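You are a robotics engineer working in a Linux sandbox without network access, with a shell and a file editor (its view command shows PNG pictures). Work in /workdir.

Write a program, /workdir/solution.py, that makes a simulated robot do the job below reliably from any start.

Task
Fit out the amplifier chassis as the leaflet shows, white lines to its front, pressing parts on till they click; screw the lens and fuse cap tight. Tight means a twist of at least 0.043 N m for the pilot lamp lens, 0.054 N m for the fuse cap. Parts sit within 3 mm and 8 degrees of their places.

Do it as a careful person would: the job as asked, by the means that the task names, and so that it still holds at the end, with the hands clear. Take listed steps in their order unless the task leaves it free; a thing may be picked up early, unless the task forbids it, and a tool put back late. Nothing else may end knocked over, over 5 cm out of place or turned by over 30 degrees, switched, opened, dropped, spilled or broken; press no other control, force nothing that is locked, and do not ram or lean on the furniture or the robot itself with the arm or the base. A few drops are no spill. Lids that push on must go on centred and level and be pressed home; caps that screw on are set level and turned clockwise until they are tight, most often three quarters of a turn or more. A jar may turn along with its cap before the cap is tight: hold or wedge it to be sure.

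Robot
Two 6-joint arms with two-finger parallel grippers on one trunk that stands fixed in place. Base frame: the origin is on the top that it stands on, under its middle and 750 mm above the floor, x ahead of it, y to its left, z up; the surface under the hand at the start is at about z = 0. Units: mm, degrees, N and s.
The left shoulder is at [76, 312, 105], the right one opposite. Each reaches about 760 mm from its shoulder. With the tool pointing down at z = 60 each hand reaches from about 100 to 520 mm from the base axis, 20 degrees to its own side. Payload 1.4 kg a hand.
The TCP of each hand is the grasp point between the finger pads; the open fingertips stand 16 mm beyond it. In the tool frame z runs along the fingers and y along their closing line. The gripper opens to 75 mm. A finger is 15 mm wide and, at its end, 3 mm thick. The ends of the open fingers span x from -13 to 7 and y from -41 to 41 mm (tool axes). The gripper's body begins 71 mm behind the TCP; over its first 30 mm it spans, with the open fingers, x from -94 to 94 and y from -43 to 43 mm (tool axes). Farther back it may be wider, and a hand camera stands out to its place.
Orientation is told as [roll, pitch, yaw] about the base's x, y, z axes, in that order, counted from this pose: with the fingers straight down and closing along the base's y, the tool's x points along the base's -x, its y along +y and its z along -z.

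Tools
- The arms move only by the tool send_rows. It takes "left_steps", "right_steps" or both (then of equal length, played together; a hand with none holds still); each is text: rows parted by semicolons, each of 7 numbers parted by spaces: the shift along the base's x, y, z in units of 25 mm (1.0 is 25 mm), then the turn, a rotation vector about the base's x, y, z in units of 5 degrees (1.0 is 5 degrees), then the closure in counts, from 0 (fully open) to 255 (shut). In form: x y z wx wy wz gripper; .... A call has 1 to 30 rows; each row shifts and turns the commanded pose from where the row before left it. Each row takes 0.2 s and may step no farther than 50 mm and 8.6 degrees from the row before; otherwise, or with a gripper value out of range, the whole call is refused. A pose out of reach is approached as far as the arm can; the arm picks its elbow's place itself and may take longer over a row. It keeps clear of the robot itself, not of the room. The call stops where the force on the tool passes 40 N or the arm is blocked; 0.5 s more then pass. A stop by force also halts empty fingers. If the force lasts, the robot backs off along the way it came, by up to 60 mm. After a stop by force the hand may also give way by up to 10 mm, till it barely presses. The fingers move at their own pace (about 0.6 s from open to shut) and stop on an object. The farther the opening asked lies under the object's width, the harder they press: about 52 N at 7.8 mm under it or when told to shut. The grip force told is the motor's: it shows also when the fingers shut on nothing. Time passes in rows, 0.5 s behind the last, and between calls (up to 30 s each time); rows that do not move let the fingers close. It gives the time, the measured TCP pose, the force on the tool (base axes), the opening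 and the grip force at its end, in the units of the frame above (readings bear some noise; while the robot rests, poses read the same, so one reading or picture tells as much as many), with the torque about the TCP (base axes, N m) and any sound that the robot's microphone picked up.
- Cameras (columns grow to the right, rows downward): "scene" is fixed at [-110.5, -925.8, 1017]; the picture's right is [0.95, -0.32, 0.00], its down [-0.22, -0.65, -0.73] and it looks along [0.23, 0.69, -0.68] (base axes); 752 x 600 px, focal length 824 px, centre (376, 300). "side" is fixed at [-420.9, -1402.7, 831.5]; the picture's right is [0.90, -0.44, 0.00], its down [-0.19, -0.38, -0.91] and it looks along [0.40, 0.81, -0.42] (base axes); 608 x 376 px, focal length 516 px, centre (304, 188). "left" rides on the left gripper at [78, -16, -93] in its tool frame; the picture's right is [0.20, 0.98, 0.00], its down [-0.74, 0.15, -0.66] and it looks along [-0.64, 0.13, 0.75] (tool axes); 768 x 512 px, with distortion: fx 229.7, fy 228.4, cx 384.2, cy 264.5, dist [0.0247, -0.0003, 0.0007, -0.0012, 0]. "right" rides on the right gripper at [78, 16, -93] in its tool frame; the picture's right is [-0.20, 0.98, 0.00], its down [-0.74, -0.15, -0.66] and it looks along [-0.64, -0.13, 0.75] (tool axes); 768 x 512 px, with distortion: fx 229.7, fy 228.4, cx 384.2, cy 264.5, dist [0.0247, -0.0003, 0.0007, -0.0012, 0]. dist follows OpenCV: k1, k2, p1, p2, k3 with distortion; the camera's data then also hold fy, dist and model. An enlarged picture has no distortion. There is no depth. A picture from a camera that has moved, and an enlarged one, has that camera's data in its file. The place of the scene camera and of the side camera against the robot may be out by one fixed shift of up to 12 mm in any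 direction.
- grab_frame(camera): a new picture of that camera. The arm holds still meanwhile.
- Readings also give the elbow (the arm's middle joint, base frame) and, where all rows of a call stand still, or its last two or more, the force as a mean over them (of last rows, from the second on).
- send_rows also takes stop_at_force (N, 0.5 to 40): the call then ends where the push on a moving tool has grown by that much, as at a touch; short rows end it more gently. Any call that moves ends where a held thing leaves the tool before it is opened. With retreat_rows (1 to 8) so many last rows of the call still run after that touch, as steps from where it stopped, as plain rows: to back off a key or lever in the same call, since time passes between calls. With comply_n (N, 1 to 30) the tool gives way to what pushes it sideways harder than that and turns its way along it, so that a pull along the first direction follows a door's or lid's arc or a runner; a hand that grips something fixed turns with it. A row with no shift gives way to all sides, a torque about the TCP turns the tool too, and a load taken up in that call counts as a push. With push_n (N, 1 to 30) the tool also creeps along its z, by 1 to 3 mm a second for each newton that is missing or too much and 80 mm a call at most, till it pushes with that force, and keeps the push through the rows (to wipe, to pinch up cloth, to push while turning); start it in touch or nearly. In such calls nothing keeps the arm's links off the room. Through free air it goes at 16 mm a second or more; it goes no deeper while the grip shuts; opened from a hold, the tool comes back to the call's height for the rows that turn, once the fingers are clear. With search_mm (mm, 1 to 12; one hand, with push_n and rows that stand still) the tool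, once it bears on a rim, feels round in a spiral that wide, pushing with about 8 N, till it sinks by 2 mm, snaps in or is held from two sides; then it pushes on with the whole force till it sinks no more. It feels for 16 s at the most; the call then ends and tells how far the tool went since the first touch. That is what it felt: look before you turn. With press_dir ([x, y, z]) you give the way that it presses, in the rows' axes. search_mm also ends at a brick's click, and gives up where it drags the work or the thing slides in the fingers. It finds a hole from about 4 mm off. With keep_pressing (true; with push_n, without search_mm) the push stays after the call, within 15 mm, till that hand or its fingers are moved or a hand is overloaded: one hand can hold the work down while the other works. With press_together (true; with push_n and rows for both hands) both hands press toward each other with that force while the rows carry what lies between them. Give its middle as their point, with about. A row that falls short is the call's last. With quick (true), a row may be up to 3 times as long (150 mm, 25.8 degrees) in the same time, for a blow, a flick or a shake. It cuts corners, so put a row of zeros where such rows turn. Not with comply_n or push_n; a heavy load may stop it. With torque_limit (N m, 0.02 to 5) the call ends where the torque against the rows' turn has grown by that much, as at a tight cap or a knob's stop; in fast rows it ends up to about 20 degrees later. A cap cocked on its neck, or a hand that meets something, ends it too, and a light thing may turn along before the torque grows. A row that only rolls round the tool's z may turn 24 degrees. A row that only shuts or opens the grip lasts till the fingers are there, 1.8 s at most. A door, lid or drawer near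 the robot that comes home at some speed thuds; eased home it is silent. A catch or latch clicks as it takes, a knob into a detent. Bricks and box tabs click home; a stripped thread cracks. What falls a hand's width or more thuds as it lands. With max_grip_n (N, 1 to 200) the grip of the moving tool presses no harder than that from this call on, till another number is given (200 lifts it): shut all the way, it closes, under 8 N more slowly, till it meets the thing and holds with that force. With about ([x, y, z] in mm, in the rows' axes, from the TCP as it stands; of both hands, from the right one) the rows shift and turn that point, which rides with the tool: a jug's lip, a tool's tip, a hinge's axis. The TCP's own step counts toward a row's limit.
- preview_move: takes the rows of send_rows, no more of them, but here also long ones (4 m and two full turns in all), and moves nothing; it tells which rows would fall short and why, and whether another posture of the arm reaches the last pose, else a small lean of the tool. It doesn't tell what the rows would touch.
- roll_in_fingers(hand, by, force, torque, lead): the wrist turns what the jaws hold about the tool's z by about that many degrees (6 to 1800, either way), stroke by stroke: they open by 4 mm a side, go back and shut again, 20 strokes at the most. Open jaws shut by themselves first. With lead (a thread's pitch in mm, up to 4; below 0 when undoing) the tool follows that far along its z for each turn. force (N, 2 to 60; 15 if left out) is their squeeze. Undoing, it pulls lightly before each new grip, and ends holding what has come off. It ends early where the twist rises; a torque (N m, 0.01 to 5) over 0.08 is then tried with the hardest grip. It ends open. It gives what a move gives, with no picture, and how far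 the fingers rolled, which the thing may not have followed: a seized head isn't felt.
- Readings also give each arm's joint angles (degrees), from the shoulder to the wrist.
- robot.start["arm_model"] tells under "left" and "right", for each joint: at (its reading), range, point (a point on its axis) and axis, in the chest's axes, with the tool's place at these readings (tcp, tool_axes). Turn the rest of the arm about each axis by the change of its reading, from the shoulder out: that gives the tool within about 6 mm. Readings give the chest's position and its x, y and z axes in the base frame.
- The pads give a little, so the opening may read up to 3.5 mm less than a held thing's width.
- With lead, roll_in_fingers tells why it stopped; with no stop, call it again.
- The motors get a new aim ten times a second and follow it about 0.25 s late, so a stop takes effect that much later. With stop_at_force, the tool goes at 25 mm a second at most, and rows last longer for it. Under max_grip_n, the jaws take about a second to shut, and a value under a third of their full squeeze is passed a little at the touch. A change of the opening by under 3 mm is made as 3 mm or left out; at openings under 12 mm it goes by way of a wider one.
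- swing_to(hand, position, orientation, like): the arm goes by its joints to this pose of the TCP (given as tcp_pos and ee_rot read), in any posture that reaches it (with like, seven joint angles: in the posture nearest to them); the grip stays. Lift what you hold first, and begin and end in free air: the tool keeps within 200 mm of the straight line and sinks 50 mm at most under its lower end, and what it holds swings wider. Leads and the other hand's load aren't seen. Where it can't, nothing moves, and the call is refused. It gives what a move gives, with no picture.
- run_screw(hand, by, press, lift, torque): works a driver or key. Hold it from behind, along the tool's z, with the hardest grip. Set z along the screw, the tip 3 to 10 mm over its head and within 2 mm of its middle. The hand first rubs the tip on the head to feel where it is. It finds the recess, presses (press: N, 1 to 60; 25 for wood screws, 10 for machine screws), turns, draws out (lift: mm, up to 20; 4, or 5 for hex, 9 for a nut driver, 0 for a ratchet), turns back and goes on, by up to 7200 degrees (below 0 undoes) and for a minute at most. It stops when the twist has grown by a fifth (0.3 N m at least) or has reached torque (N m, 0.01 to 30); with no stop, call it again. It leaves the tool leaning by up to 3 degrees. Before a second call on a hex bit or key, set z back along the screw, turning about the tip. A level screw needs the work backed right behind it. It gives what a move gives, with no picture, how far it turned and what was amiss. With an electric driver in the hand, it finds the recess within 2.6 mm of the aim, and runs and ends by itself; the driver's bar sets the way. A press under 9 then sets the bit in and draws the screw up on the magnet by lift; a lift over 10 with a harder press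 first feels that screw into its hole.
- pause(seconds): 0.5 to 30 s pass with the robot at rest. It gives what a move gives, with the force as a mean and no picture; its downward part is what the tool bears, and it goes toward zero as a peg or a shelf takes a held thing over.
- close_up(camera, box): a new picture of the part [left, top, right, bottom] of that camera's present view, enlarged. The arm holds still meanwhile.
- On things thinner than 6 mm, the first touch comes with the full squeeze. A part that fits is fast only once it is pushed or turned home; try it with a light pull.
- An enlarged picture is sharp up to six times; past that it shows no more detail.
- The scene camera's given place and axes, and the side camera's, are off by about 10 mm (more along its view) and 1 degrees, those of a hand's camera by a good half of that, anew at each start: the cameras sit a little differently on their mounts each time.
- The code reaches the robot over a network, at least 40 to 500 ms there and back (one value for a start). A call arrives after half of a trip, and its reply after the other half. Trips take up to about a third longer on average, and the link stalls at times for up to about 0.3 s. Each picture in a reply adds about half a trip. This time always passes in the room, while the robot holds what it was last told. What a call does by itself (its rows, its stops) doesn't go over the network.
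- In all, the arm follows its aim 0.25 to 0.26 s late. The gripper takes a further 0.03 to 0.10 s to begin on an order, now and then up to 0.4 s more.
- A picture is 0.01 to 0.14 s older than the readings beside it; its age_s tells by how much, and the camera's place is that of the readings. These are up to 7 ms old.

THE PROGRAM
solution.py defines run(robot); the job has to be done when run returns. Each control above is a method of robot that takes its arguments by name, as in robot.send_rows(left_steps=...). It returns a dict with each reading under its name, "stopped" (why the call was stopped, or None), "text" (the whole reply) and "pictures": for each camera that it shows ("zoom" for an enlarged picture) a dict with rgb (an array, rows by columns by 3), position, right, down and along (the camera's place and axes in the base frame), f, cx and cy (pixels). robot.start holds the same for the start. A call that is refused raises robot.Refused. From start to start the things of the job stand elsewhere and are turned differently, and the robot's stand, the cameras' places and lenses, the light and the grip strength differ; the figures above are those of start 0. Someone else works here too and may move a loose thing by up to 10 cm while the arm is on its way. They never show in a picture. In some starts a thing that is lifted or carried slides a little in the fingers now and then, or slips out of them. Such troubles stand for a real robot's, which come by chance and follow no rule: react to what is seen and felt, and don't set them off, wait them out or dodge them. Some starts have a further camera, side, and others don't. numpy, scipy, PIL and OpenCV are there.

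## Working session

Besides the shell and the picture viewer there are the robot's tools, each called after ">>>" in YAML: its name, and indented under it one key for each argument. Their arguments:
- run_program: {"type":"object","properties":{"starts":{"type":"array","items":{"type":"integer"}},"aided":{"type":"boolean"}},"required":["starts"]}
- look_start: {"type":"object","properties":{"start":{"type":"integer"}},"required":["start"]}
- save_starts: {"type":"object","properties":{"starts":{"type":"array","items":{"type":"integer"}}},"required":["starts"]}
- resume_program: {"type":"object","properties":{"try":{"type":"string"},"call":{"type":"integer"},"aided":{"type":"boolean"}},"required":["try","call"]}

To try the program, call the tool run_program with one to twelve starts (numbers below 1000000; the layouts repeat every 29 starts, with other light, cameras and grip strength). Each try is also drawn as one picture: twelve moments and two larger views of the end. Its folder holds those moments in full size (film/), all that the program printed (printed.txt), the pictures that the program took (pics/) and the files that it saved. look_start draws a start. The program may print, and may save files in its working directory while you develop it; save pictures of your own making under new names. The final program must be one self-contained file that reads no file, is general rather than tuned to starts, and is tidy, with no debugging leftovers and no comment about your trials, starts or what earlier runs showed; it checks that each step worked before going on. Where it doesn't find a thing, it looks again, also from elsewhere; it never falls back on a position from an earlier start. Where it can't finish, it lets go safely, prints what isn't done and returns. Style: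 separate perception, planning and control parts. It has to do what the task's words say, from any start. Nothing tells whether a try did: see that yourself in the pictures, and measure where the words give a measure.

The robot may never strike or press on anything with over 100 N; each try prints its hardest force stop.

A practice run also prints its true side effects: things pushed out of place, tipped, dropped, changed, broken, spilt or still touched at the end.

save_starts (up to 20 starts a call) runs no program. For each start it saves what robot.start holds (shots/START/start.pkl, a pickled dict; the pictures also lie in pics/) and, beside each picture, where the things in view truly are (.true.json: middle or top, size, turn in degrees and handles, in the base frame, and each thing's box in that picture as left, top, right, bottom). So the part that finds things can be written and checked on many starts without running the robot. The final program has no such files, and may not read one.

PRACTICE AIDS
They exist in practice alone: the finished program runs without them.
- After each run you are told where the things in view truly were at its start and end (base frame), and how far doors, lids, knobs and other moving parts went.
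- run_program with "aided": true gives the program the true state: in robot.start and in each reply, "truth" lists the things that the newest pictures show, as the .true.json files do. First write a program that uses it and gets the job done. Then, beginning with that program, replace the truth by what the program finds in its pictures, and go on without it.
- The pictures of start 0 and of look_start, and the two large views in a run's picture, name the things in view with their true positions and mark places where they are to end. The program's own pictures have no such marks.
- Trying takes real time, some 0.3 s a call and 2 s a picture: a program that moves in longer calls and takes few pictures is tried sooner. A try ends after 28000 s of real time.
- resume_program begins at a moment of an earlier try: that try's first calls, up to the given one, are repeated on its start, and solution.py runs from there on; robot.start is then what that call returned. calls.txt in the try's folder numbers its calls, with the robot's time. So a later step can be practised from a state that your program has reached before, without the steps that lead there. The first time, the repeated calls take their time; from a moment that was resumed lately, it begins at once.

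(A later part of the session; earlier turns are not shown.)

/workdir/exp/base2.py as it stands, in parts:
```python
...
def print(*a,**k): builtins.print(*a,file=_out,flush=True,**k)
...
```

```bash
cd /workdir && cat src/f_paths.py src/h_arm.py src/i_cell.py
```

```text
# ======================================================================================
# Planning: the arm's shape, clear paths and places to look from
# ======================================================================================

OPEN = 75.0


@functools.lru_cache(maxsize=None)
def hand_balls(gap, side):
    """Balls (x, y, z, radius in the tool frame) that fill the fingers, the gripper and its camera."""
    balls = []
    for z in (14.5, 10, 4, -3, -11, -20, -30, -41, -53):
        r = np.interp(z, (-55, -30, -10, 0, 7, 16), (22, 13, 8, 5.5, 4.4, 3)) / 2
        far = np.interp(z, (-50, -40, -20, 0, 8, 16), (-95, -68, -44, -24, -13, -8))
        for x in np.linspace(7 - r, far + r, 1 + math.ceil((7 - far - 2 * r) / max(5, 1.6 * r))):
            balls += [(x, s * (gap / 2 + r), z, r) for s in (1, -1)]
    wide = max(45, gap / 2 + 25) - 12
    balls += [(x, y, -77, 12.5) for x in np.linspace(-83, -5, 5) for y in np.linspace(-wide, wide, 6)]
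    balls += [(-44, 0, z, 31) for z in (-105, -130, -155, -178)]
    balls += [(-15 + 93 * t, -16 * side * t, -118, 10) for t in np.linspace(0, 1, 7)]
    return np.array(balls + [(88, -16 * side, -103, 20)], float)


class Clearance:
    """How far an arm, with its fingers at a gap and a load (balls in the tool frame), keeps from a room."""

    LEVERS = np.radians(vec(430, 430, 380, 260, 190, 110))

    def __init__(self, model, room, gap, load=None):
        self.model, self.room = model, room
        self.balls = hand_balls(round(gap), model.kinematics.sign_of_side)
        if load is not None:
            self.balls = np.concatenate([self.balls, load])

    def of_hand(self, T):
        return float((self.room.distances(apply(T, self.balls[:, :3])).min(1) - self.balls[:, 3]).min())

    def of_arm(self, q):
        (shoulder, elbow, wrist, root), T = self.model.chain(q)
        links = np.concatenate([np.linspace(elbow, wrist, 7), [(wrist + root) / 2]])
        hand = apply(T, self.balls[:, :3])
        own = np.hypot(*(hand - shoulder)[:, :2].T) - self.balls[:, 3] - 45
        clear = self.room.distances(np.concatenate([hand, links])).min(1)
        clear -= np.concatenate([self.balls[:, 3], np.full(len(links), 38.0)])
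        return float(min(clear.min(), own.min()))

    def travel(self, a, b):
        """About the farthest that any point of the hand goes between two postures."""
        return norm((b - a) * self.LEVERS)


def plan_path(clearance, start, goal, margin=16.0):
    """Postures from start to goal, clear of the room between each and the next; None if none are found.

    Close to either end the path may come as near to things as that end does."""
    ends = [(q, min(clearance.of_arm(q) - 1.0, margin)) for q in (start, goal)]

    def spare(q):
        wanted = min([margin] + [clear + 0.2 * clearance.travel(q, end) for end, clear in ends])
        return clearance.of_arm(q) - wanted

    def reach(a, b):
        """How much of the way from a to b is free."""
        length, done = clearance.travel(a, b), 0.0
        room = spare(a)
        while done < length:
            ahead = min(length, done + max(7.0, 0.8 * room))
            room = spare(a + (b - a) * ahead / length)
            if room < 0:
                return done / length
            done = ahead
        return 1.0

    if reach(start, goal) == 1.0:
        return [start, goal]
    random = np.random.default_rng(0)
    kinematics = clearance.model.kinematics
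    low = np.maximum(np.minimum(start, goal) - (25, 35, 45, 50, 30, 50), kinematics.low + 5)
    high = np.minimum(np.maximum(start, goal) + (25, 12, 20, 20, 30, 50), kinematics.high - 5)
    trees = [[[start]], [[goal]]]
    for attempt in range(500):
        target, tips = random.uniform(low, high), []
        for tree in trees[::1 if attempt % 2 else -1]:
            branch = min(tree, key=lambda path: clearance.travel(path[-1], target))
            share = reach(branch[-1], target)
            if share == 0:
                break
            target = branch[-1] + (target - branch[-1]) * (share if share == 1 else 0.85 * share)
            tree.append(branch + [target])
            tips.append(share)
        if len(tips) == 2 and tips[1] == 1.0:
            return shorten(trees[0][-1] + trees[1][-1][-2::-1], clearance, reach, random)
    return None


def shorten(path, clearance, reach, random):
    """Drops corners of a path and draws the others in, as far as it stays clear."""
    for attempt in range(12):
        i = 1
        while i < len(path) - 1:
            before, corner, after = path[i - 1:i + 2]
            if attempt % 4 == 0 and reach(before, after) == 1.0:
                del path[i]
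                continue
            middle = before + (after - before) * random.uniform(0.2, 0.8)
            drawn = corner + (middle - corner) * random.uniform(0.0, 0.7, 6)
            if reach(before, drawn) == 1.0 and reach(drawn, after) == 1.0:
                path[i] = drawn
            i += 1
    return path


def tool_turns(tilts, yaw_step):
    """Orientations of the tool: pointing down or leaning by these angles, at every heading."""
    leans = [rot(level(a) * tilt) for tilt in tilts for a in range(0, 360, 45 if tilt else 360)]
    return np.array([lean @ rot(EZ * yaw) @ TOOL_DOWN for lean in leans for yaw in range(0, 360, yaw_step)])


LOOKING_TURNS = tool_turns((0, 10, 20, 30, 42), 15)


def viewpoint(clearance, now, eye, target, margin=22.0, heading_wanted=None):
    """A clear posture, close to the present one, with the camera at eye and the target well in its picture."""
    model = clearance.model
    lens = vec(CAMERA_AT[0], -16 * model.kinematics.sign_of_side, CAMERA_AT[2])
    way = unit(target - eye) @ LOOKING_TURNS
    down = np.degrees(np.arctan2(-way[:, 0], way[:, 2]))
    across = np.degrees(np.arcsin(way[:, 1]))
    off_centre = np.hypot((down - 14) / 9, across / 22)
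    options = []
    for R, off in zip(LOOKING_TURNS[off_centre < 1], off_centre[off_centre < 1]):
        q = model.joints(pose(R, eye - R @ lens))
        if model.kinematics.margin(q) > 4:
            cost = clearance.travel(now, q) + 80 * off
            if heading_wanted is not None:
                cost += 8 * abs(wrap(heading(-R[:, 0]) - heading_wanted))
            options.append((cost, len(options), q))
    return next((q for _, _, q in sorted(options)[:40] if clearance.of_arm(q) > margin), None)


# ======================================================================================
# Control: one arm
# ======================================================================================


class Setback(Exception):
    """A step did not go as it should."""


class Arm:
    BENCH_GUESS = vec(260.0, 120.0, 0.0)

    def __init__(self, robot, name):
        self.robot, self.name = robot, name
        self.kinematics = Kinematics(robot.start["arm_model"][name], robot.start["chest position"])
        self.model = ArmModel(self.kinematics, self.BENCH_GUESS)
        self.closure, self.play, self.q, self.load = 0, 0.0, None, None
        self.take(robot.start)

    def take(self, reply):
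        self.reply = reply
        self.read = pose_from_reading(reply[f"{self.name}_tcp_pos"], reply[f"{self.name}_ee_rot"])
        q = self.kinematics.inverse(self.read)
        self._note_swing(self.kinematics.from_reading(reply[f"{self.name}_joint angles"]) if q is None else q)
        self.gap = reply[f"{self.name}_finger_gap"]
        self.force = vec(*reply.get(f"{self.name}_mean force", reply[f"{self.name}_force"]))
        return reply

    def _note_swing(self, q):
        if self.q is not None:
            self.play = float(np.clip(self.play + (q[0] - self.q[0]) / 0.15, -1, 1))
        self.q = q

    @property
    def tool(self):
        return self.model.tool(self.q, self.play)

    def solids(self):
        """The arm as an obstacle for the other one."""
        (shoulder, elbow, wrist, root), T = self.model.chain(self.q)
        return [post(shoulder + 45 * EZ, 65), rod(shoulder, elbow, 45), rod(elbow, wrist, 45), rod(wrist, root, 45),
                Solid(T @ pose(p=(5, 0, -120)), (105, 62, 60)), Solid(T @ pose(p=(-35, 0, -22)), (45, 50, 38))]

    def _row(self, A, B):
        step = np.concatenate([(B[:3, 3] - A[:3, 3]) / 25.0, rotvec(B[:3, :3] @ A[:3, :3].T) / 5.0])
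        return " ".join(f"{v:.4f}" for v in step) + f" {self.closure}"

    def send(self, poses, **options):
        """Sends the steps between these poses, given as the motors read them; gives the last reply."""
        rows = [self._row(A, B) for A, B in zip(poses[:-1], poses[1:])]
        for first in range(0, len(rows), 30):
            self.take(self.robot.send_rows(**{f"{self.name}_steps": "; ".join(rows[first:first + 30])}, **options))
            if self.reply["stopped"]:
                break
        return self.reply

    def stand(self, rows=1, **options):
        return self.send([self.read] * (rows + 1), **options)

    def follow(self, path, stride=42.0):
        """Goes through a path of postures, slowing down at its corners."""
        poses = [self.kinematics.forward(path[0])]
        for a, b in zip(path[:-1], path[1:]):
            fine = [self.kinematics.forward(q) for q in np.linspace(a, b, 9)]
            gaps = np.array([pose_gap(A, B) for A, B in zip(fine[:-1], fine[1:])]).max(0) * 8
            count = math.ceil(max(gaps[0] / stride, gaps[1] / 8.2, 0.01))
            pace = np.concatenate([[0.35], np.ones(count - 1), [0.45, 0.2]])
            poses += [self.kinematics.forward(a + (b - a) * share) for share in np.cumsum(pace) / pace.sum()]
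            self._note_swing(b)
        if self.send(poses)["stopped"]:
            raise Setback(f"the {self.name} arm was stopped: {self.reply['stopped']}")

    def steps_to(self, T, stride, start=None):
        """The read poses along a straight line to a true pose."""
        goal = self.model.joints(T, self.play)
        if goal is None:
            raise Setback(f"a pose is out of the {self.name} arm's reach")
        A, B = self.read if start is None else start, self.kinematics.forward(goal)
        distance, angle = pose_gap(A, B)
        count = math.ceil(max(distance / stride, angle / min(8.0, stride), 0.01))
        return [blend(A, B, i / count) for i in range(count + 1)]

    def glide(self, T, stride=12.0, **options):
        """Goes straight to a true pose; gives why it was stopped, if it was."""
        return self.send(self.steps_to(T, stride), **options)["stopped"]

    def settle(self, T, within=0.6, tries=4):
        """Corrects what the soft joints leave over; only for use in free air."""
        for _ in range(tries):
            distance, angle = pose_gap(self.tool, T)
            if distance < within and angle < within:
                break
            if self.glide(T, 6.0):
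                raise Setback(f"the {self.name} hand met something")

    def set_gap(self, gap, **options):
        self.closure = int(np.clip(round(255 * (1 - gap / OPEN)), 0, 255))
        return self.stand(**options)

    def picture(self, box=None):
        """A picture from the hand's camera, or an enlarged part of it, with the lens's true pose."""
        if box is None:
            reply = self.robot.grab_frame(camera=self.name)
        else:
            reply = self.robot.close_up(camera=self.name, box=[int(round(b)) for b in box])
        view = View(reply["pictures"]["zoom" if box is not None else self.name])
        view.shot = Shot(self.q, self.play, inv(self.read) @ view.T)
        view.past_fingers = view.shot.lens[:3, :3].T @ vec(1.0, 0.0, 0.62)
        view.T = self.model.camera(view.shot)
        return view


# ======================================================================================
# Control: both arms on the bench
# ======================================================================================

TIP_WINDOW = (256, 165, 512, 336)


class Cell:
    """The two arms with what is known of the bench: moves them safely and takes pictures."""

    def __init__(self, robot):
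        self.robot = robot
        self.left, self.right = Arm(robot, "left"), Arm(robot, "right")
        self.edges = bench_edges()
        self.parts = []

    def other(self, arm):
        return self.right if arm is self.left else self.left

    def things(self, without=()):
        solids = fixtures() + furniture()
        return solids + [s for part in self.parts if part not in without for s in part.solids()]

    def clearance(self, arm, gap=None, without=(), load=None):
        room = Room(self.things(without) + self.other(arm).solids())
        return Clearance(arm.model, room, arm.gap if gap is None else gap, arm.load if load is None else load)

    def travel(self, arm, goal, without=(), stride=42.0):
        """Takes the arm to a posture by a clear path."""
        clearance = self.clearance(arm, without=without)
        path = plan_path(clearance, arm.q, goal) or plan_path(clearance, arm.q, goal, 8.0)
        if path is None:
            raise Setback(f"the {arm.name} arm finds no clear path")
        arm.follow(path, stride)

    def rest_posture(self, arm, swing=0.0):
        """Folded up high over the arm's own foot."""
        return vec(swing, -28.0, 108.0, 80.0, 0.0, 0.0)

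    def rest(self, arm):
        self.travel(arm, self.rest_posture(arm, 12.0 * arm.kinematics.sign_of_side))

    def aim(self, arm, target, distance, lean=vec(0, 0, 0), heading_wanted=None):
        """Brings the camera over a target, leaning toward the arm's foot as far as it has to."""
        clearance = self.clearance(arm)
        home = unit((arm.model.chain(arm.q)[0][0] - target) * (1, 1, 0))
        for farther in (1.0, 1.12, 1.3):
            for inward in (0.0, 0.15, 0.3, -0.15, 0.5, 0.75, -0.3, 1.0, 1.4):
                eye = target + farther * distance * unit(EZ + lean + inward * home)
                posture = viewpoint(clearance, arm.q, eye, target, heading_wanted=heading_wanted)
                if posture is not None:
                    return self.travel(arm, posture)
        raise Setback(f"the {arm.name} camera cannot be brought to look there")

    def overview(self, arm):
        """A whole picture, placed by the bench's edges where it shows enough of them."""
        view = arm.picture()
        view.placed = locate_camera(arm.model, view.shot, view, self.edges, Room(self.things()))
        return view

    def enlarged(self, arm, whole, target, zoom):
        """An enlarged picture round a target, placed like the whole one that was just taken."""
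        half = vec(whole.width, whole.height) / (2 * zoom)
        middle = np.clip(whole.project(target), half, (whole.width, whole.height) - half)
        view = arm.picture([*(middle - half), *(middle + half)])
        view.T = whole.T @ inv(whole.shot.lens) @ view.shot.lens
        return view

    def unfold(self):
        """Draws both hands in and up from where they start, before anything is known of the bench."""
        for arm in (self.left, self.right):
            folded = self.rest_posture(arm, arm.q[0])
            folded[5] = arm.q[5]
            arm.follow([arm.q, folded])

    def find_bench(self, arm):
        side = arm.kinematics.sign_of_side
        for swing, shoulder, roll in ((-8, -20, 0), (-28, -15, -25), (-50, -3, -50), (10, -18, 10), (-35, -12, 20), (-58, 3, -30)):
            if side > 0 or swing < -40:
                arm.follow([arm.q, vec(side * swing, shoulder, 82 - shoulder, 83, 0, side * roll)])
                if self.overview(arm).placed:
                    return
        raise Setback("the chassis was not found")
```

```bash
cd /workdir && cat exp/base2.py exp/prim.py dev/lib.py b.sh l.sh dev/sn.py; cat exp/e4.py; cat exp/e12.py
```

```text
import resource, pickle, time, builtins, traceback, os
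np.set_printoptions(precision=1,suppress=True,linewidth=190)
cv2.setNumThreads(1)
_out=open('log.txt','w')
def print(*a,**k): builtins.print(*a,file=_out,flush=True,**k)
KEPT=[]
def keep(view,tag='',**more):
    d={k:v for k,v in view.__dict__.items() if k not in('rgb','smooth') and not k.startswith('_')}
    d.update(more,tag=tag,shot=dict(view.shot.__dict__),jpg=cv2.imencode('.jpg',view.rgb[...,::-1].astype(np.uint8),[cv2.IMWRITE_JPEG_QUALITY,96])[1]); KEPT.append(d)
    return view
def dump(**more):
    pickle.dump(dict(more,views=KEPT),open('data.pkl','wb'))
def usage(): r=resource.getrusage(0); return f'cpu {r.ru_utime+r.ru_stime:.0f} mem {r.ru_maxrss//1024}'
class Spy:
    def __init__(s,robot,calls=0): s.robot=robot; s.calls=calls; s.start=robot.start; s.Refused=robot.Refused; s.truth={}; s.note(robot.start); s.talk=False
    def note(s,r):
        if r.get('truth'): s.last=r['truth']
        for t in r.get('truth',[]): s.truth[(t['name'],tuple(t['centre']))]=t
    def __getattr__(s,n):
        f=getattr(s.robot,n)
        def g(**k):
            s.calls+=1; r=f(**k); s.note(r)
            if s.talk and n not in('grab_frame','close_up'):
                print('   >',s.calls,n,{a:b for a,b in k.items() if 'steps' not in a},' | '.join(l for l in r['text'].split('\n') if not l.startswith(('left_','right_','chest','t:','truth','left joints','right joints'))  )[:500])
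            return r
        return g
class _P(pickle.Pickler):
    def persistent_id(s,o):
        if isinstance(o,Spy): return 'robot'
        if isinstance(o,Kind): return 'kind:'+o.name
        if isinstance(o,type) and globals().get(o.__name__) is o and o.__module__==Spy.__module__: return o.__name__
class _U(pickle.Unpickler):
    def persistent_load(s,n):
        if n.startswith('kind:'): return next(k for k in globals().values() if isinstance(k,Kind) and k.name==n[5:])
        return s.spy if n=='robot' else globals()[n]
def checkpoint(cell,name):
    print('checkpoint',name,cell.robot.calls); _P(open(f'ck_{name}.pkl','wb')).dump((cell.robot.calls,cell))
def restore(robot,path):
    u=_U(open(path,'rb')); u.spy=Spy(robot); u.spy.calls,cell=u.load(); return cell
def state(arm,tag=''):
    T=arm.tool; r=arm.reply
    print(f"{tag:14s} t{r['t']:.0f} p",T[:3,3],'rv',rotvec(T[:3,:3]@TOOL_DOWN.T),'F',arm.force,'M',np.array2string(vec(*r[arm.name+'_moment']),precision=2),'gap',arm.gap,'g',r[arm.name+'_gripper_force'],r['stopped'] or '')
def calibrate(cell,arm):
    plan={'left':[((0,120,59),215,(0,0,0),None),((-20,280,20),245,(0,0,0),70),((0,60,59),215,(0,0.3,0),-100),((-30,180,59),200,(0.2,0,0),-80),((-40,290,15),235,(0,0,0),None),((50,290,15),235,(0,0,0),None)],
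          'right':[((-20,-170,59),215,(0,0,0),None),((-30,-150,59),215,(0,-0.2,0),130),((-30,-190,40),215,(0,0,0),-20),((-80,-220,10),245,(0,0,0),None),((-60,-310,15),235,(0,0,0),None),((50,-370,15),235,(0,0,0),None)]}[arm.name]
    cell.find_bench(arm); tips=[]
    for p,d,lean,h in plan:
        try: cell.aim(arm,vec(*p),d,vec(*lean),h)
        except Setback as e: print(e); continue
        v=cell.overview(arm); tips.append(arm.picture(TIP_WINDOW))
    print('tips',locate_fingertips(arm.model,tips,arm.gap),arm.model.x)
def tr(cell,name,near):
    ts=[t for t in cell.robot.last if t['name'].startswith(name)]
    if not ts: return 'unseen'
    t=min(ts,key=lambda t:norm(vec(*t['centre'])-(259.3,cell.cy,0)-near)); return f"true {vec(*t['centre'])-(259.3,cell.cy,0)} yaw {t['yaw']} tilt {t['tilt']}"
NAMES={POWER:'power',RECTIFIER:'rect',CAPACITOR:'filter',PREAMP:'preamp',SHIELD:'tube sh',FUSE:'mains',LENS:'pilot',CAP:'fuse cap',BLACK_KNOB:'ampl',RED_KNOB:'ampl'}
def snap(cell,arm,part,tag,zoom=2.5):
    if arm.load is not None: part.T=arm.tool@arm.G
    w=vec(768,512)/2/zoom; lens=arm.model.camera(Shot(arm.q,arm.play,arm.model.shots[0].lens)); c=apply(inv(lens),part.middle)
    m=np.clip(c[:2]/c[2]*229+(384,264),w,(768,512)-w)
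    v=keep(arm.picture([*(m-w),*(m+w)]),tag,part=part.T.copy(),kind=part.kind.name,tool=arm.tool)
    print('  snap',tag,'believed',part.middle,'line',round(heading(part.T[:3,0])),'tilt',round(angle_between(part.axis,EZ),1),tr(cell,NAMES[part.kind],part.middle)); return v
def hover(cell,arm,T,up,without=(),way=EZ):
    q=arm.model.joints(shifted(T,up*way))
    cell.travel(arm,q,without); arm.settle(shifted(T,up*way))
def grab(cell,arm,part,T,force=200,up=40,spare=14):
    arm.set_gap(2*part.kind.radius+spare)
    hover(cell,arm,T,up,way=-T[:3,2]); snap(cell,arm,part,'before')
    arm.glide(T,10); arm.settle(T); state(arm,'at grasp')
    arm.set_gap(0,max_grip_n=force); state(arm,'shut')
    arm.G=inv(arm.tool)@part.T; b=part.balls(); arm.load=np.column_stack([apply(inv(arm.tool),b[:,:3]),b[:,3]]); cell.parts.remove(part)
def letgo(cell,arm,part,up=30,spare=14):
    part.T=arm.tool@arm.G; arm.set_gap(2*part.kind.radius+spare,max_grip_n=200); state(arm,'opened'); arm.load=None; cell.parts.append(part)
    arm.glide(shifted(arm.tool,-up*arm.tool[:3,2]),10); snap(cell,arm,part,'after')
def upright(kind,foot,line=180): return Part(kind,pose(rot(EZ*line),foot))
def lying(kind,c,h): return Part(kind,pose(frame_on_axis(level(h),EZ),vec(*c)-level(h)*kind.length/2))
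def best_top(cell,arm,part,depth,goal,up=30,keyed=True):
    best=None
    for yaw in range(0,360,10):
        T=pose(rot(EZ*yaw)@TOOL_DOWN,part.at(part.kind.length-depth))
        for spin in ([0] if keyed else range(0,360,20)):
            G=goal@pose(rot(EZ*spin))@inv(part.T)@T
            m=min(arm.kinematics.margin(arm.model.joints(X)) for X in (T,shifted(T,up*EZ),G,shifted(G,20*EZ)))
            if best is None or m>best[0]:
                c=cell.clearance(arm,2*part.kind.radius+14,[part])
                if min(c.of_hand(T),c.of_hand(G))>2: best=(m,T,G)
    print('best margin',best[0]); return best[1:]
def side_pose(arm,part,h,tilt=0,flip=False,deep=7.5):
    a=part.axis*(1 if flip else -1)   # tool x
    z=unit(-EZ-a*(a@-EZ)); R=np.column_stack([a,cross(z,a),z]); R=rot(cross(part.axis,EZ)*-tilt)@R
    return pose(R,part.at(h)-R@vec(-3,0,deep))
def best_side(cell,arm,part,h,deep=7.5,flips=(False,True)):
    c=cell.clearance(arm,2*part.kind.radius+14,[part]); best=None
    for flip in flips:
        for tilt in range(-25,26,5):
            T=side_pose(arm,part,h,tilt,flip,deep); T[2,3]+=max(0,1-Clearance(arm.model,Room(fixtures()[:2]),30).of_hand(T))
            cl=min(Clearance(arm.model,Room(cell.things([part])[2:]),2*part.kind.radius+14).of_hand(T),8); m=min(arm.kinematics.margin(arm.model.joints(T)),8)
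            s=min(cl,m)-abs(tilt)/50
            if best is None or s>best[0]: best=(s,flip,tilt,T)
    print('side',best[:3]); return best[3]
def carry(cell,arm,part,goal,depth,keyed=True,force=200,lift=25,over=16):
    T,G=best_top(cell,arm,part,depth,goal,depth+22,keyed)
    grab(cell,arm,part,T,force,up=depth+22); arm.glide(shifted(T,lift*EZ),8)
    hover(cell,arm,G,over); return G
def foot(arm): return (arm.tool@arm.G)[:3,3]
def spiral(arm,r0,r1,turns,per=10,down=0,phase=0,**k):
    n=int(turns*per); P=[arm.read]+[shifted(arm.read,(r0+(r1-r0)*i/n)*level(phase+360*i/per)-down*EZ) for i in range(n-1)]+[shifted(arm.read,-down*EZ)]
    return arm.send(P,**k)
import pickle,sys,glob,json,os,time
for _f in sorted(glob.glob('/workdir/src/*.py')): exec(compile(open(_f).read(),_f,'exec'))
sys.path.insert(0,'/workdir/dev')
from mont import mont
np.set_printoptions(precision=2,suppress=True,linewidth=170)
def loadlog(d):
    L=pickle.load(open(d+'/log.pkl','rb'))
    return L
def getview(d,i,L=None):
    L=L or loadlog(d); p=dict(L[i]); p['rgb']=cv2.imread(f'{d}/p{i:03d}.jpg')[...,::-1]; v=View(p); v.meta=L[i]; return v
def picview(d,name):
    p=json.load(open(f'{d}/pics/{name}.json')); p['rgb']=cv2.imread(f'{d}/pics/{name}.png')[...,::-1]; return View(p)
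def rectify(v,z,x0,x1,y0,y1,s=2,grid=50):
    X,Y=np.meshgrid(np.arange(x1,x0,-1/s),np.arange(y1,y0,-1/s),indexing='ij')
    px=v.project(np.stack([X,Y,np.full_like(X,z)],-1)); im=v.sample(px,v.rgb); im[~v.inside(px,0)]=0
    im=np.ascontiguousarray(im[...,::-1]).astype(np.uint8)
    if grid:
        for x in range(-1000,1000,grid):
            if x0<x<x1: r=int((x1-x)*s); im[r,::4]=(0,255,255); cv2.putText(im,str(x),(0,r-2),0,0.35,(0,255,255))
            if y0<x<y1: c=int((y1-x)*s); im[::4,c]=(0,255,255); cv2.putText(im,str(x),(c+1,im.shape[0]-3),0,0.35,(0,255,255))
    return im
def bgr(v): return np.ascontiguousarray(v.rgb[...,::-1]).astype(np.uint8)
def dots(im,px,c=(0,255,0),s=1):
    for p in np.asarray(px).reshape(-1,2):
        if np.all(np.abs(p)<5000): cv2.circle(im,(int((p[0]*s-0.5)*8),int((p[1]*s-0.5)*8)),6,c,-1,cv2.LINE_AA,3)
def thaw(d):
    v=View.__new__(View); v.__dict__.update({k:x for k,x in d.items() if k!='jpg'})
    v.rgb=cv2.imdecode(d['jpg'],1)[...,::-1].copy()
    s=Shot.__new__(Shot); s.__dict__.update(d['shot']); v.shot=s; return v
def data(d):
    return pickle.load(open(d+'/data.pkl','rb'))
def views(d,tag=None,arm=None):
    return [thaw(v) for v in data(d)['views'] if (tag is None or v['tag']==tag) and (arm is None or v.get('arm')==arm)]
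SURVEY={int(os.path.dirname(f).split('start')[1]):os.path.dirname(f) for f in sorted(glob.glob('/workdir/runs/01[0-2]_start*/data.pkl'))}
CY={0:100,1:200,2:100,3:200,4:200,5:200,6:200,7:50,8:100,9:200,10:100,11:150,12:200,13:200,14:150,15:50,16:100,17:100,18:150,19:200,20:200,21:200,22:200,23:150,24:100,25:100,26:100,27:50,28:150}
def truth(s):
    out={}
    T=list(data(SURVEY[s])['truth']) if s in SURVEY else []
    for f in glob.glob(f'/workdir/shots/{s}/pics/*.true.json'): T+=json.load(open(f))['things']
    for t in T:
        if 'centre' in t: out[(t['name'],tuple(t['centre']))]=dict(t,p=vec(*t['centre'])-(259.3,CY[s],0))
    return list(out.values())
def gain(im,g=None):
    g=g or 200/np.percentile(im,95); return np.clip(im*g,0,255).astype(np.uint8)
def draw_solids(im,v,solids,c=(0,255,0),s=1):
    import itertools
    for so in solids:
        h=so.half
        if so.round:
            a=np.linspace(0,2*np.pi,24); L=[np.stack([h[0]*np.cos(a),h[0]*np.sin(a),0*a+z],1) for z in(-h[2],h[2])]
        else:
            C=[vec(*k)*h for k in itertools.product((-1,1),repeat=3)]; L=[np.linspace(a,b,30) for a in C for b in C if (a!=b).sum()==1 and (a<=b).all()]
        for l in L:
            P=apply(so.T,l); P[:,2]=np.maximum(P[:,2],0); ok=((P-v.eye)@v.T[:3,2]>0.35*np.linalg.norm(P-v.eye,axis=1)); px=v.project(P)[ok]*s-0.5
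            if len(px)>1: cv2.polylines(im,[np.clip(px*8,-1e5,1e5).astype(np.int32)],False,c,1,cv2.LINE_AA,3)
    return im
#!/bin/sh
cat src/*.py exp/base2.py exp/prim.py exp/$1.py > solution.py; python -c "import ast;ast.parse(open('solution.py').read())"
#!/bin/sh
cat $(ls -d runs/*/ | tail -1)log.txt | cut -c1-${1:-260}
exec(open('/workdir/dev/lib.py').read())
d=sorted(glob.glob('/workdir/runs/*/'))[-1] if sys.argv[1]=='-' else glob.glob(f'/workdir/runs/{sys.argv[1]}*')[0]
V=views(d); sel=range(len(V)) if len(sys.argv)<3 or sys.argv[2]=='-' else [int(i) for i in sys.argv[2].split(',')]
ims=[]
for i in sel:
    v=V[i]; im=gain(bgr(v))
    if hasattr(v,'part') and len(sys.argv)<5:
        k=next(k for k in globals().values() if isinstance(k,Kind) and k.name==v.kind)
        for s in Part(k,v.part).solids():
            a=np.linspace(0,2*np.pi,13)
            for z in(-1,1): dots(im,v.project(apply(s.T,np.stack([s.half[0]*np.cos(a),s.half[0]*np.sin(a),0*a+z*s.half[2]],1))))
    ims.append(im)
sc=float(sys.argv[3]) if len(sys.argv)>3 else 0.5
mont(ims,'/workdir/v/m1.png',int(1600/768/sc),sc,labels=[f'{i} {V[i].tag}' for i in sel])
def run(robot):
    t0=time.time(); cell=Cell(robot); truth={}; tips={'left':[],'right':[]}; views=[]
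    def note(r):
        for t in r.get('truth',[]): truth[(t['name'],tuple(t['centre']))]=t
    note(robot.start)
    class W:
        def __getattr__(s,n):
            f=getattr(robot,n)
            if n not in('grab_frame','close_up'): return f
            def g(**k):
                r=f(**k); note(r); return r
            return g
    cell.left.robot=cell.right.robot=W()
    try:
        cell.unfold()
        plan={'left':[((0,120,59),215,(0,0,0),None),((-20,280,20),245,(0,0,0),70),((0,60,59),215,(0,0.3,0),-100),((-30,180,59),200,(0.2,0,0),-80),
                      ((-40,290,15),235,(0,0,0),None),((-40,410,15),235,(0,0,0),None),((0,510,10),245,(0,-0.2,0),None),((60,430,15),245,(0,0,0),None),((130,460,10),250,(-0.2,-0.1,0),None),((130,300,10),250,(-0.2,0,0),None),((50,290,15),235,(0,0,0),None),
                      ((0,360,15),235,(-0.5,0,0),None),((0,360,15),235,(0,-0.5,0),None),((0,360,15),235,(0,0.5,0),None),((30,0,70),200,(0,0.2,0),None),((-100,0,10),245,(0,0,0),None)],
              'right':[((-20,-170,59),215,(0,0,0),None),((-30,-150,59),215,(0,-0.2,0),130),((-30,-190,40),215,(0,0,0),-20),((-80,-220,10),245,(0,0,0),None),((-60,-310,15),235,(0,0,0),None),((-60,-430,15),235,(0,0,0),None),
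                       ((50,-450,15),235,(0,0,0),None),((50,-370,15),235,(0,0,0),None),((50,-270,15),235,(0,0,0),None),((0,-350,15),235,(-0.5,0,0),None),((0,-350,15),235,(0,0.5,0),None),((0,-350,15),235,(0,-0.5,0),None)]}
        for arm in (cell.left,cell.right):
            cell.find_bench(arm); print(arm.name,'found',arm.model.x[13:16])
            for i,(p,d,lean,h) in enumerate(plan[arm.name]):
                p=vec(*p); t=time.time()
                try: cell.aim(arm,p,d,vec(*lean),h)
                except Setback as e: print(i,e); continue
                T0=arm.model.camera(Shot(arm.q,arm.play,pose(p=CAMERA_AT))); v=cell.overview(arm)
                z=cell.enlarged(arm,v,p,2); views.append((arm,v,z,p))
                print(i,p,v.eye,arm.q,v.placed,getattr(v,'count',0),round(getattr(v,'share',0),2),round(time.time()-t,1),arm.reply['t'])
                if i<6: tips[arm.name].append(keep(arm.picture(TIP_WINDOW),'tips',arm=arm.name))
                if i==5: print('tips',locate_fingertips(arm.model,tips[arm.name],arm.gap))
            print(arm.model.x); cell.rest(arm)
    except Exception: print(traceback.format_exc()); builtins.print('EXC')
    room=Room(cell.things())
    for arm,v,z,p in views:
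        v.T=arm.model.camera(v.shot); seen=edges_in_sight(v,cell.edges,room)
        if len(seen)>20: fit_edges(v,seen,4*ArmModel.SCATTER,(2,2))
        z.T=v.T@inv(v.shot.lens)@z.shot.lens
        keep(v,'whole',arm=arm.name,target=p); keep(z,'zoom',arm=arm.name,target=p)
    dump(truth=list(truth.values()),x={a.name:a.model.x for a in (cell.left,cell.right)}); builtins.print('wall',round(time.time()-t0),usage())
def run(robot):
    cell=restore(robot,'/workdir/runs/013_start12/ck_cal.pkl'); cell.cy=200; L,R=cell.left,cell.right
    P=[upright(POWER,(71.8,251,12.5),-210),upright(CAPACITOR,(71.8,309,12.5),-200),upright(POWER,(71.8,367,12.5),-155),upright(RECTIFIER,(71.8,425,12.5),-165)]
    fuse=upright(FUSE,(-42.3,247,9)); lens=upright(LENS,(79.7,-284,9.3)); cap=upright(CAP,(-49.3,-422,9.3)); knob=upright(RED_KNOB,(32.7,-233,9),-55)
    sh=[upright(SHIELD,(79.7,-335,9.3)),upright(SHIELD,(79.7,-387,9.3)),lying(SHIELD,(-40,-468,20),-98)]
    cell.parts=P+[fuse,lens,cap,knob]+sh+[upright(BLACK_KNOB,(x,y,9)) for x,y in((-20,-301),(17,-343),(-27,-352))]
    def side(part,tag):
        part.T=R.tool@R.G if R.load is not None else part.T; snap(cell,L,part,tag,6)
    try:
        # left camera low in front as a witness
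        T=pose(rot(EX*-25)@rot(EZ*-90)@TOOL_DOWN,(-75,-20,125))
        print('== lens'); goal=pose(p=PILOT_STUD); G=carry(cell,R,lens,goal,-4,False,force=20,over=8)
        a=foot(R); v=cell.overview(R); print('learned',v.placed,foot(R)-a)
        R.settle(shifted(G,3*EZ)); snap(cell,R,lens,'over',6); R.glide(shifted(G,-2*EZ),2); state(R,'down'); print(foot(R)); snap(cell,R,lens,'down',6); checkpoint(cell,'lens_down')
        cell.robot.talk=True; print(R.q)
        for i in range(6):
            T=R.tool; R.send([R.read]+[turned(R.read,-EZ*6*k,R.read[:3,3]) for k in range(1,6)],push_n=2); state(R,'turn'); print(foot(R),R.q[5]); snap(cell,R,lens,'turn',6)
        checkpoint(cell,'lens_turned')
        letgo(cell,R,lens)
    except Exception: print(traceback.format_exc()); builtins.print('EXC')
    dump()
```

View /workdir/start0/pics/000_scene.png

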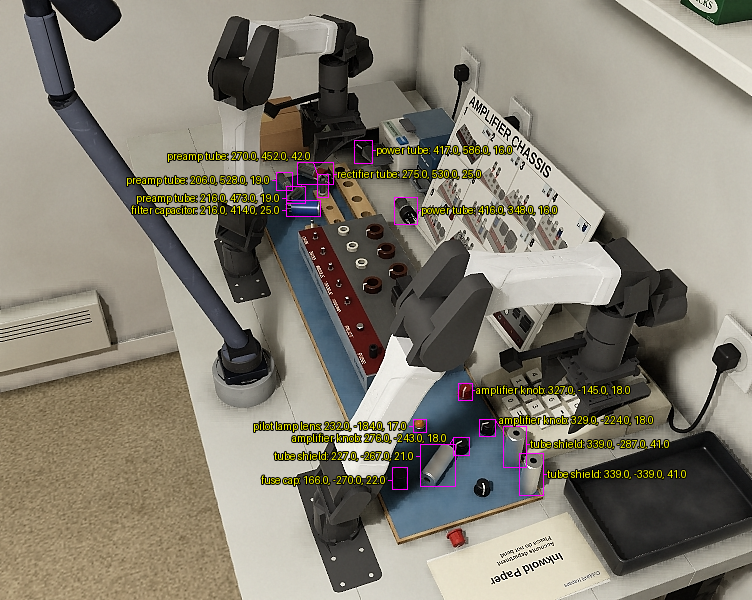

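```bash
cd /workdir && cat exp/e9.py exp/e11.py | cut -c1-260; cat runs/021_start12/log.txt | cut -c1-220 | head -40; python - <<'E'
import json
t=json.load(open('/workdir/shots/12/pics/000_scene.true.json'))
print(t.keys()); 
for x in t['things'][:30]: print(x)
E
```

```text
def carry(cell,arm,part,goal,depth,keyed=True,force=200,lift=25,over=16):
    T,G=best_top(cell,arm,part,depth,goal,depth+22,keyed)
    grab(cell,arm,part,T,force,up=depth+22); arm.glide(shifted(T,lift*EZ),8)
    hover(cell,arm,G,over); snap(cell,arm,part,'over',4); return G
def press(cell,arm,part,goal,**k):
    cell.robot.talk=True; arm.stand(5,**k); cell.robot.talk=False
    print('      foot',(arm.tool@arm.G)[:3,3]-goal[:3,3],'F',arm.force,'t',arm.reply['t']); snap(cell,arm,part,'pressed',4)
def run(robot):
    cell=restore(robot,'/workdir/runs/013_start12/ck_cal.pkl'); cell.cy=200; L,R=cell.left,cell.right
    P=[upright(POWER,(71.8,251,12.5),-210),upright(CAPACITOR,(71.8,309,12.5),-200),upright(POWER,(71.8,367,12.5),-155),upright(RECTIFIER,(71.8,425,12.5),-165)]
    fuse=upright(FUSE,(-42.3,247,9)); lens=upright(LENS,(79.7,-284,9.3)); cap=upright(CAP,(-49.3,-422,9.3)); knob=upright(RED_KNOB,(32.7,-233,9),-55)
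    sh=[upright(SHIELD,(79.7,-335,9.3)),upright(SHIELD,(79.7,-387,9.3)),lying(SHIELD,(-40,-468,20),-98)]
    cell.parts=P+[fuse,lens,cap,knob]+sh+[upright(BLACK_KNOB,(x,y,9)) for x,y in((-20,-301),(17,-343),(-27,-352))]
    try:
        print('== fuse'); goal=pose(p=FUSE_HOLDER); G=carry(cell,L,fuse,goal,-4,False,over=3,lift=20)
        press(cell,L,fuse,goal,push_n=8,search_mm=3); letgo(cell,L,fuse); cell.rest(L); checkpoint(cell,'fuse')
        for part,seat,depth in((lens,PILOT_STUD,-6),(cap,FUSE_HOLDER,0)):
            print('==',part.kind.name); goal=pose(p=seat); G=carry(cell,R,part,goal,depth,False,force=20,over=8)
            press(cell,R,part,goal,push_n=5,search_mm=3); checkpoint(cell,part.kind.name[:4]+'_on')
            cell.robot.talk=True
            for i in range(3):
                R.take(cell.robot.roll_in_fingers(hand='right',by=360,force=10,torque=0.07,lead=1.0)); state(R,'rolled'); snap(cell,R,part,'rolled',4)
            cell.robot.talk=False
            letgo(cell,R,part)
        cell.rest(R)
    except Exception: print(traceback.format_exc()); builtins.print('EXC')
    dump()
def trials(cell,arm,part,goal,G,hole=None):
    rng=np.random.default_rng(1); top=goal[2,3]
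    def above(xy,up=3):
        T=pose(G[:3,:3],(*xy,top+up))@pose(p=-arm.G[:3,3]); arm.glide(shifted(T,4*EZ),6); arm.settle(T,0.7,3)
    def down(d): arm.glide(shifted(arm.tool,(top-d-foot(arm)[2])*EZ),2)
    def own(d,r1,turns,per):
        down(d); l=foot(arm)
        if l[2]<top-1.8: return 'direct'
        spiral(arm,1,r1,turns,per); return ''
    S={'own2.5/5/6/10':lambda:own(2.5,5,6,10),'own4/6/6/10':lambda:own(4,6,6,10),'own3/5/4/15':lambda:own(3,5,4,15),
       'builtin6':lambda:(down(1),arm.stand(5,push_n=5,search_mm=6))[1]['stopped'] and 'stop',
       'push1':lambda:(down(1),spiral(arm,1,5,6,10,push_n=1))[1]['stopped']}
    hole=goal[:2,3].copy(); found=[]
    for rep in range(4):
        for name,f in S.items():
            off=level(rng.uniform(0,360))[:2]*(1.5 if found else 0.5); above(hole+off); p0=foot(arm); t=arm.reply['t']
            r=f(); p=foot(arm); ok=p[2]<top-1.8
            if ok: found.append(p[:2]); hole=np.mean(found,0)
            print(f'{name:15s}','IN ' if ok else 'no ','from',p0[:2]-hole,'end',p-(*hole,top),'F',arm.force,'tilt',round(angle_between(arm.tool[:3,2],-EZ),1),'dt',round(arm.reply['t']-t),r or '')
            arm.glide(shifted(arm.tool,12*EZ),4)
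    print('hole',hole-goal[:2,3]); above(hole); snap(cell,arm,part,'end',5)
def run(robot):
    cell=restore(robot,'/workdir/runs/013_start12/ck_cal.pkl'); cell.cy=200; L,R=cell.left,cell.right
    P=[upright(POWER,(71.8,251,12.5),-210),upright(CAPACITOR,(71.8,309,12.5),-200),upright(POWER,(71.8,367,12.5),-155),upright(RECTIFIER,(71.8,425,12.5),-165)]
    fuse=upright(FUSE,(-42.3,247,9)); lens=upright(LENS,(79.7,-284,9.3)); cap=upright(CAP,(-49.3,-422,9.3)); knob=upright(RED_KNOB,(32.7,-233,9),-55)
    sh=[upright(SHIELD,(79.7,-335,9.3)),upright(SHIELD,(79.7,-387,9.3)),lying(SHIELD,(-40,-468,20),-98)]
    cell.parts=P+[fuse,lens,cap,knob]+sh+[upright(BLACK_KNOB,(x,y,9)) for x,y in((-20,-301),(17,-343),(-27,-352))]
    try:
        print('== fuse'); goal=pose(p=FUSE_HOLDER); G=carry(cell,L,fuse,goal,-4,False,over=6,lift=20)
        a=foot(L); v=cell.overview(L); print('learned',v.placed,foot(L)-a); checkpoint(cell,'fuse_over')
        trials(cell,L,fuse,goal,G@L.G if 0 else pose(G[:3,:3]))
        L.glide(shifted(L.tool,20*EZ)); cell.rest(L)
        print('== lens'); goal=pose(p=PILOT_STUD); G=carry(cell,R,lens,goal,-6,False,over=8)
        a=foot(R); v=cell.overview(R); print('learned',v.placed,foot(R)-a); checkpoint(cell,'lens_over')
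        trials(cell,R,lens,goal,pose(G[:3,:3]))
    except Exception: print(traceback.format_exc()); builtins.print('EXC')
    dump()
== lens
best margin 7.38765674321688
  snap before believed [  79.7 -284.    16.8] line 180 tilt 0.0 true [  79.7 -284.    17. ] yaw -90.0 tilt 0
at grasp       t84 p [  80.  -284.2   28.2] rv [ -0.1   0.1 149.9] F [-0.9 -0.3  0. ] M [0.02 0.   0.  ] gap 32.0 g 0.1 
shut           t85 p [  80.3 -284.    28.3] rv [ -0.1   0.1 150. ] F [0.4 0.5 0.2] M [-0.01 -0.02 -0.01] gap 18.0 g 18.8 
learned True [-1.8  1.6 -0.9]
  snap over believed [-58.8 -96.2  79.2] line -140 tilt 0.3 true [-56.3 -95.   80. ] yaw -59.0 tilt 1
down           t103 p [-59.4 -94.7  87.6] rv [   0.     0.6 -170. ] F [-1.1 -0.3  0. ] M [ 0.    0.   -0.02] gap 17.6 g 16.6 
[-59.9 -94.9  68.6]
  snap down believed [-59.9 -95.   76.1] line -140 tilt 0.5 true [-56.3 -94.   77. ] yaw -60.0 tilt 1
checkpoint lens_down 72
[  77.1   30.7   72.9   73.9    1.  -111.1]
   > 73 send_rows {'push_n': 2} 
turn           t104 p [-57.8 -95.7  85.9] rv [ -1.7  -0.1 159.7] F [-0.4  1.1  4.8] M [-0.03  0.05  0.  ] gap 17.6 g 16.5 
[-58.1 -95.9  66.8] -80.24712806804507
  snap turn believed [-58.2 -95.9  74.3] line -170 tilt 1.1 true [-54.3 -97.   76. ] yaw -90.0 tilt 0
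   > 75 send_rows {'push_n': 2} 
turn           t106 p [-59.  -96.9  85.1] rv [ -2.3   0.9 130. ] F [-2.  -4.4  2.7] M [0.03 0.02 0.  ] gap 17.6 g 17.2 
[-59.1 -97.2  66.1] -51.29793077330077
  snap turn believed [-59.3 -97.   73.6] line 160 tilt 2.0 true [-57.3 -98.   76. ] yaw -119.0 tilt 1
   > 77 send_rows {'push_n': 2} right hand out of reach, approached as far as the arm can: row 5 (row 5: joint 4 at its end (1 is at the shoulder); short by 0.0 mm and 4.0 degrees)
turn           t108 p [-60. -96.  85.] rv [ -1.7   1.1 104.7] F [-2.6 -5.4  2. ] M [ 0.09 -0.05 -0.01] gap 17.6 g 17.0 
[-60.3 -96.   66. ] -27.83563971396437
  snap turn believed [-60.4 -95.8  73.5] line 135 tilt 1.7 true [-58.3 -97.   76. ] yaw -145.0 tilt 2
   > 79 send_rows {'push_n': 2} right hand out of reach, approached as far as the arm can: row 1 (row 1: joint 4 at its end (1 is at the shoulder); short by 0.0 mm and 3.0 degrees)
turn           t109 p [-59.9 -95.5  85.1] rv [ -1.5   0.7 102.1] F [0.1 1.8 5.8] M [0.01 0.01 0.02] gap 17.6 g 16.9 
[-60.2 -95.5  66.1] -25.46920159080341
  snap turn believed [-60.2 -95.3  73.6] line 132 tilt 1.4 true [-59.3 -97.   76. ] yaw -147.0 tilt 1
   > 81 send_rows {'push_n': 2} right hand out of reach, approached as far as the arm can: row 1 (row 1: joint 4 at its end (1 is at the shoulder); short by 0.0 mm and 3.0 degrees)
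turn           t110 p [-59.9 -95.8  85.3] rv [-1.2  0.3 99.4] F [0.6 4.4 5.8] M [ 0.02 -0.02  0.02] gap 17.6 g 16.8 
[-60.1 -95.6  66.3] -23.026708771665188
  snap turn believed [-60.2 -95.5  73.8] line 129 tilt 1.1 true [-59.3 -98.   76. ] yaw -150.0 tilt 1
   > 83 send_rows {'push_n': 2} right hand out of reach, approached as far as the arm can: row 1 (row 1: joint 4 at its end (1 is at the shoulder); short by 0.0 mm and 3.0 degrees)
turn           t111 p [-60.3 -96.3  84.9] rv [-1.1  0.  96.3] F [-0.5 -0.6  3.9] M [ 0.05 -0.02 -0.02] gap 17.6 g 17.2 
[-60.4 -96.   65.9] -20.15356485471643
  snap turn believed [-60.5 -95.9  73.4] line 126 tilt 1.0 true [-59.3 -98.   76. ] yaw -153.0 tilt 1
checkpoint lens_turned 84
   > 85 send_rows {'max_grip_n': 200} 
opened         t112 p [-59.5 -97.8  75.6] rv [-1.9  1.4 96.1] F [-0.5 -0.8  1.8] M [ 0.03 -0.05 -0.02] gap 31.7 g 0.1 
   > 86 send_rows {} right hand out of reach, approached as far as the arm can: row 1 (row 1: joint 4 at its end (1 is at the shoulder); short by 11.0 mm and 0.0 degrees)
dict_keys(['time_s', 'things'])
{'name': 'mains fuse', 'centre': [217.0, 447.0, 25.0], 'size': [6.0, 6.0, 32.0], 'yaw': -90.0, 'tilt': 0, 'foot_top_z': [9.0, 41.0]}
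{'name': 'power tube', 'centre': [331.0, 567.0, 51.0], 'size': [32.0, 32.0, 77.0], 'yaw': -65.0, 'tilt': 0, 'foot_top_z': [12.0, 89.0], 'box': [419, 189, 431, 208]}
{'name': 'power tube', 'centre': [331.0, 451.0, 51.0], 'size': [32.0, 32.0, 77.0], 'yaw': -120.0, 'tilt': 0, 'foot_top_z': [12.0, 89.0], 'box': [416, 218, 429, 243]}
{'name': 'rectifier tube', 'centre': [331.0, 625.0, 56.0], 'size': [32.0, 32.0, 87.0], 'yaw': -75.0, 'tilt': 0, 'foot_top_z': [12.0, 99.0], 'box': [420, 173, 433, 201]}
{'name': 'filter capacitor', 'centre': [331.0, 509.0, 46.0], 'size': [32.0, 32.0, 68.0], 'yaw': -110.0, 'tilt': 0, 'foot_top_z': [12.0, 80.0], 'box': [417, 204, 431, 229]}
{'name': 'preamp tube', 'centre': [226.0, 545.0, 19.0], 'size': [20.0, 20.0, 56.0], 'yaw': -34.0, 'tilt': 90, 'foot_top_z': [9.0, 29.0], 'box': [374, 209, 391, 223]}
{'name': 'preamp tube', 'centre': [238.0, 499.0, 19.0], 'size': [20.0, 20.0, 56.0], 'yaw': -171.0, 'tilt': 90, 'foot_top_z': [9.0, 29.0], 'box': [381, 219, 390, 236]}
{'name': 'preamp tube', 'centre': [223.0, 642.0, 19.0], 'size': [20.0, 20.0, 56.0], 'yaw': -95.0, 'tilt': 90, 'foot_top_z': [9.0, 29.0], 'box': [374, 189, 396, 198]}
{'name': 'tube shield', 'centre': [339.0, -135.0, 41.0], 'size': [26.0, 25.0, 63.0], 'yaw': -90.0, 'tilt': 0, 'foot_top_z': [9.0, 72.0], 'box': [403, 411, 418, 438]}
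{'name': 'tube shield', 'centre': [339.0, -187.0, 41.0], 'size': [26.0, 25.0, 63.0], 'yaw': -90.0, 'tilt': 0, 'foot_top_z': [9.0, 72.0], 'box': [401, 433, 416, 464]}
{'name': 'tube shield', 'centre': [219.0, -268.0, 20.0], 'size': [26.0, 25.0, 63.0], 'yaw': -8.0, 'tilt': 100, 'foot_top_z': [2.0, 38.0], 'box': [328, 468, 351, 506]}
{'name': 'fuse cap', 'centre': [210.0, -222.0, 22.0], 'size': [21.0, 21.0, 25.0], 'yaw': 25.0, 'tilt': 0, 'foot_top_z': [9.0, 34.0], 'box': [332, 456, 344, 473]}
{'name': 'amplifier knob', 'centre': [292.0, -33.0, 18.0], 'size': [24.0, 23.0, 18.0], 'yaw': 35.0, 'tilt': 0, 'foot_top_z': [9.0, 27.0], 'box': [384, 392, 396, 399]}
{'name': 'amplifier knob', 'centre': [239.0, -101.0, 18.0], 'size': [24.0, 23.0, 18.0], 'yaw': -29.0, 'tilt': 0, 'foot_top_z': [9.0, 27.0], 'box': [354, 410, 367, 424]}
{'name': 'amplifier knob', 'centre': [276.0, -143.0, 18.0], 'size': [24.0, 23.0, 18.0], 'yaw': -80.0, 'tilt': 0, 'foot_top_z': [9.0, 27.0], 'box': [371, 428, 383, 443]}
{'name': 'amplifier knob', 'centre': [232.0, -152.0, 18.0], 'size': [24.0, 23.0, 18.0], 'yaw': -149.0, 'tilt': 0, 'foot_top_z': [9.0, 27.0], 'box': [348, 430, 360, 444]}
```

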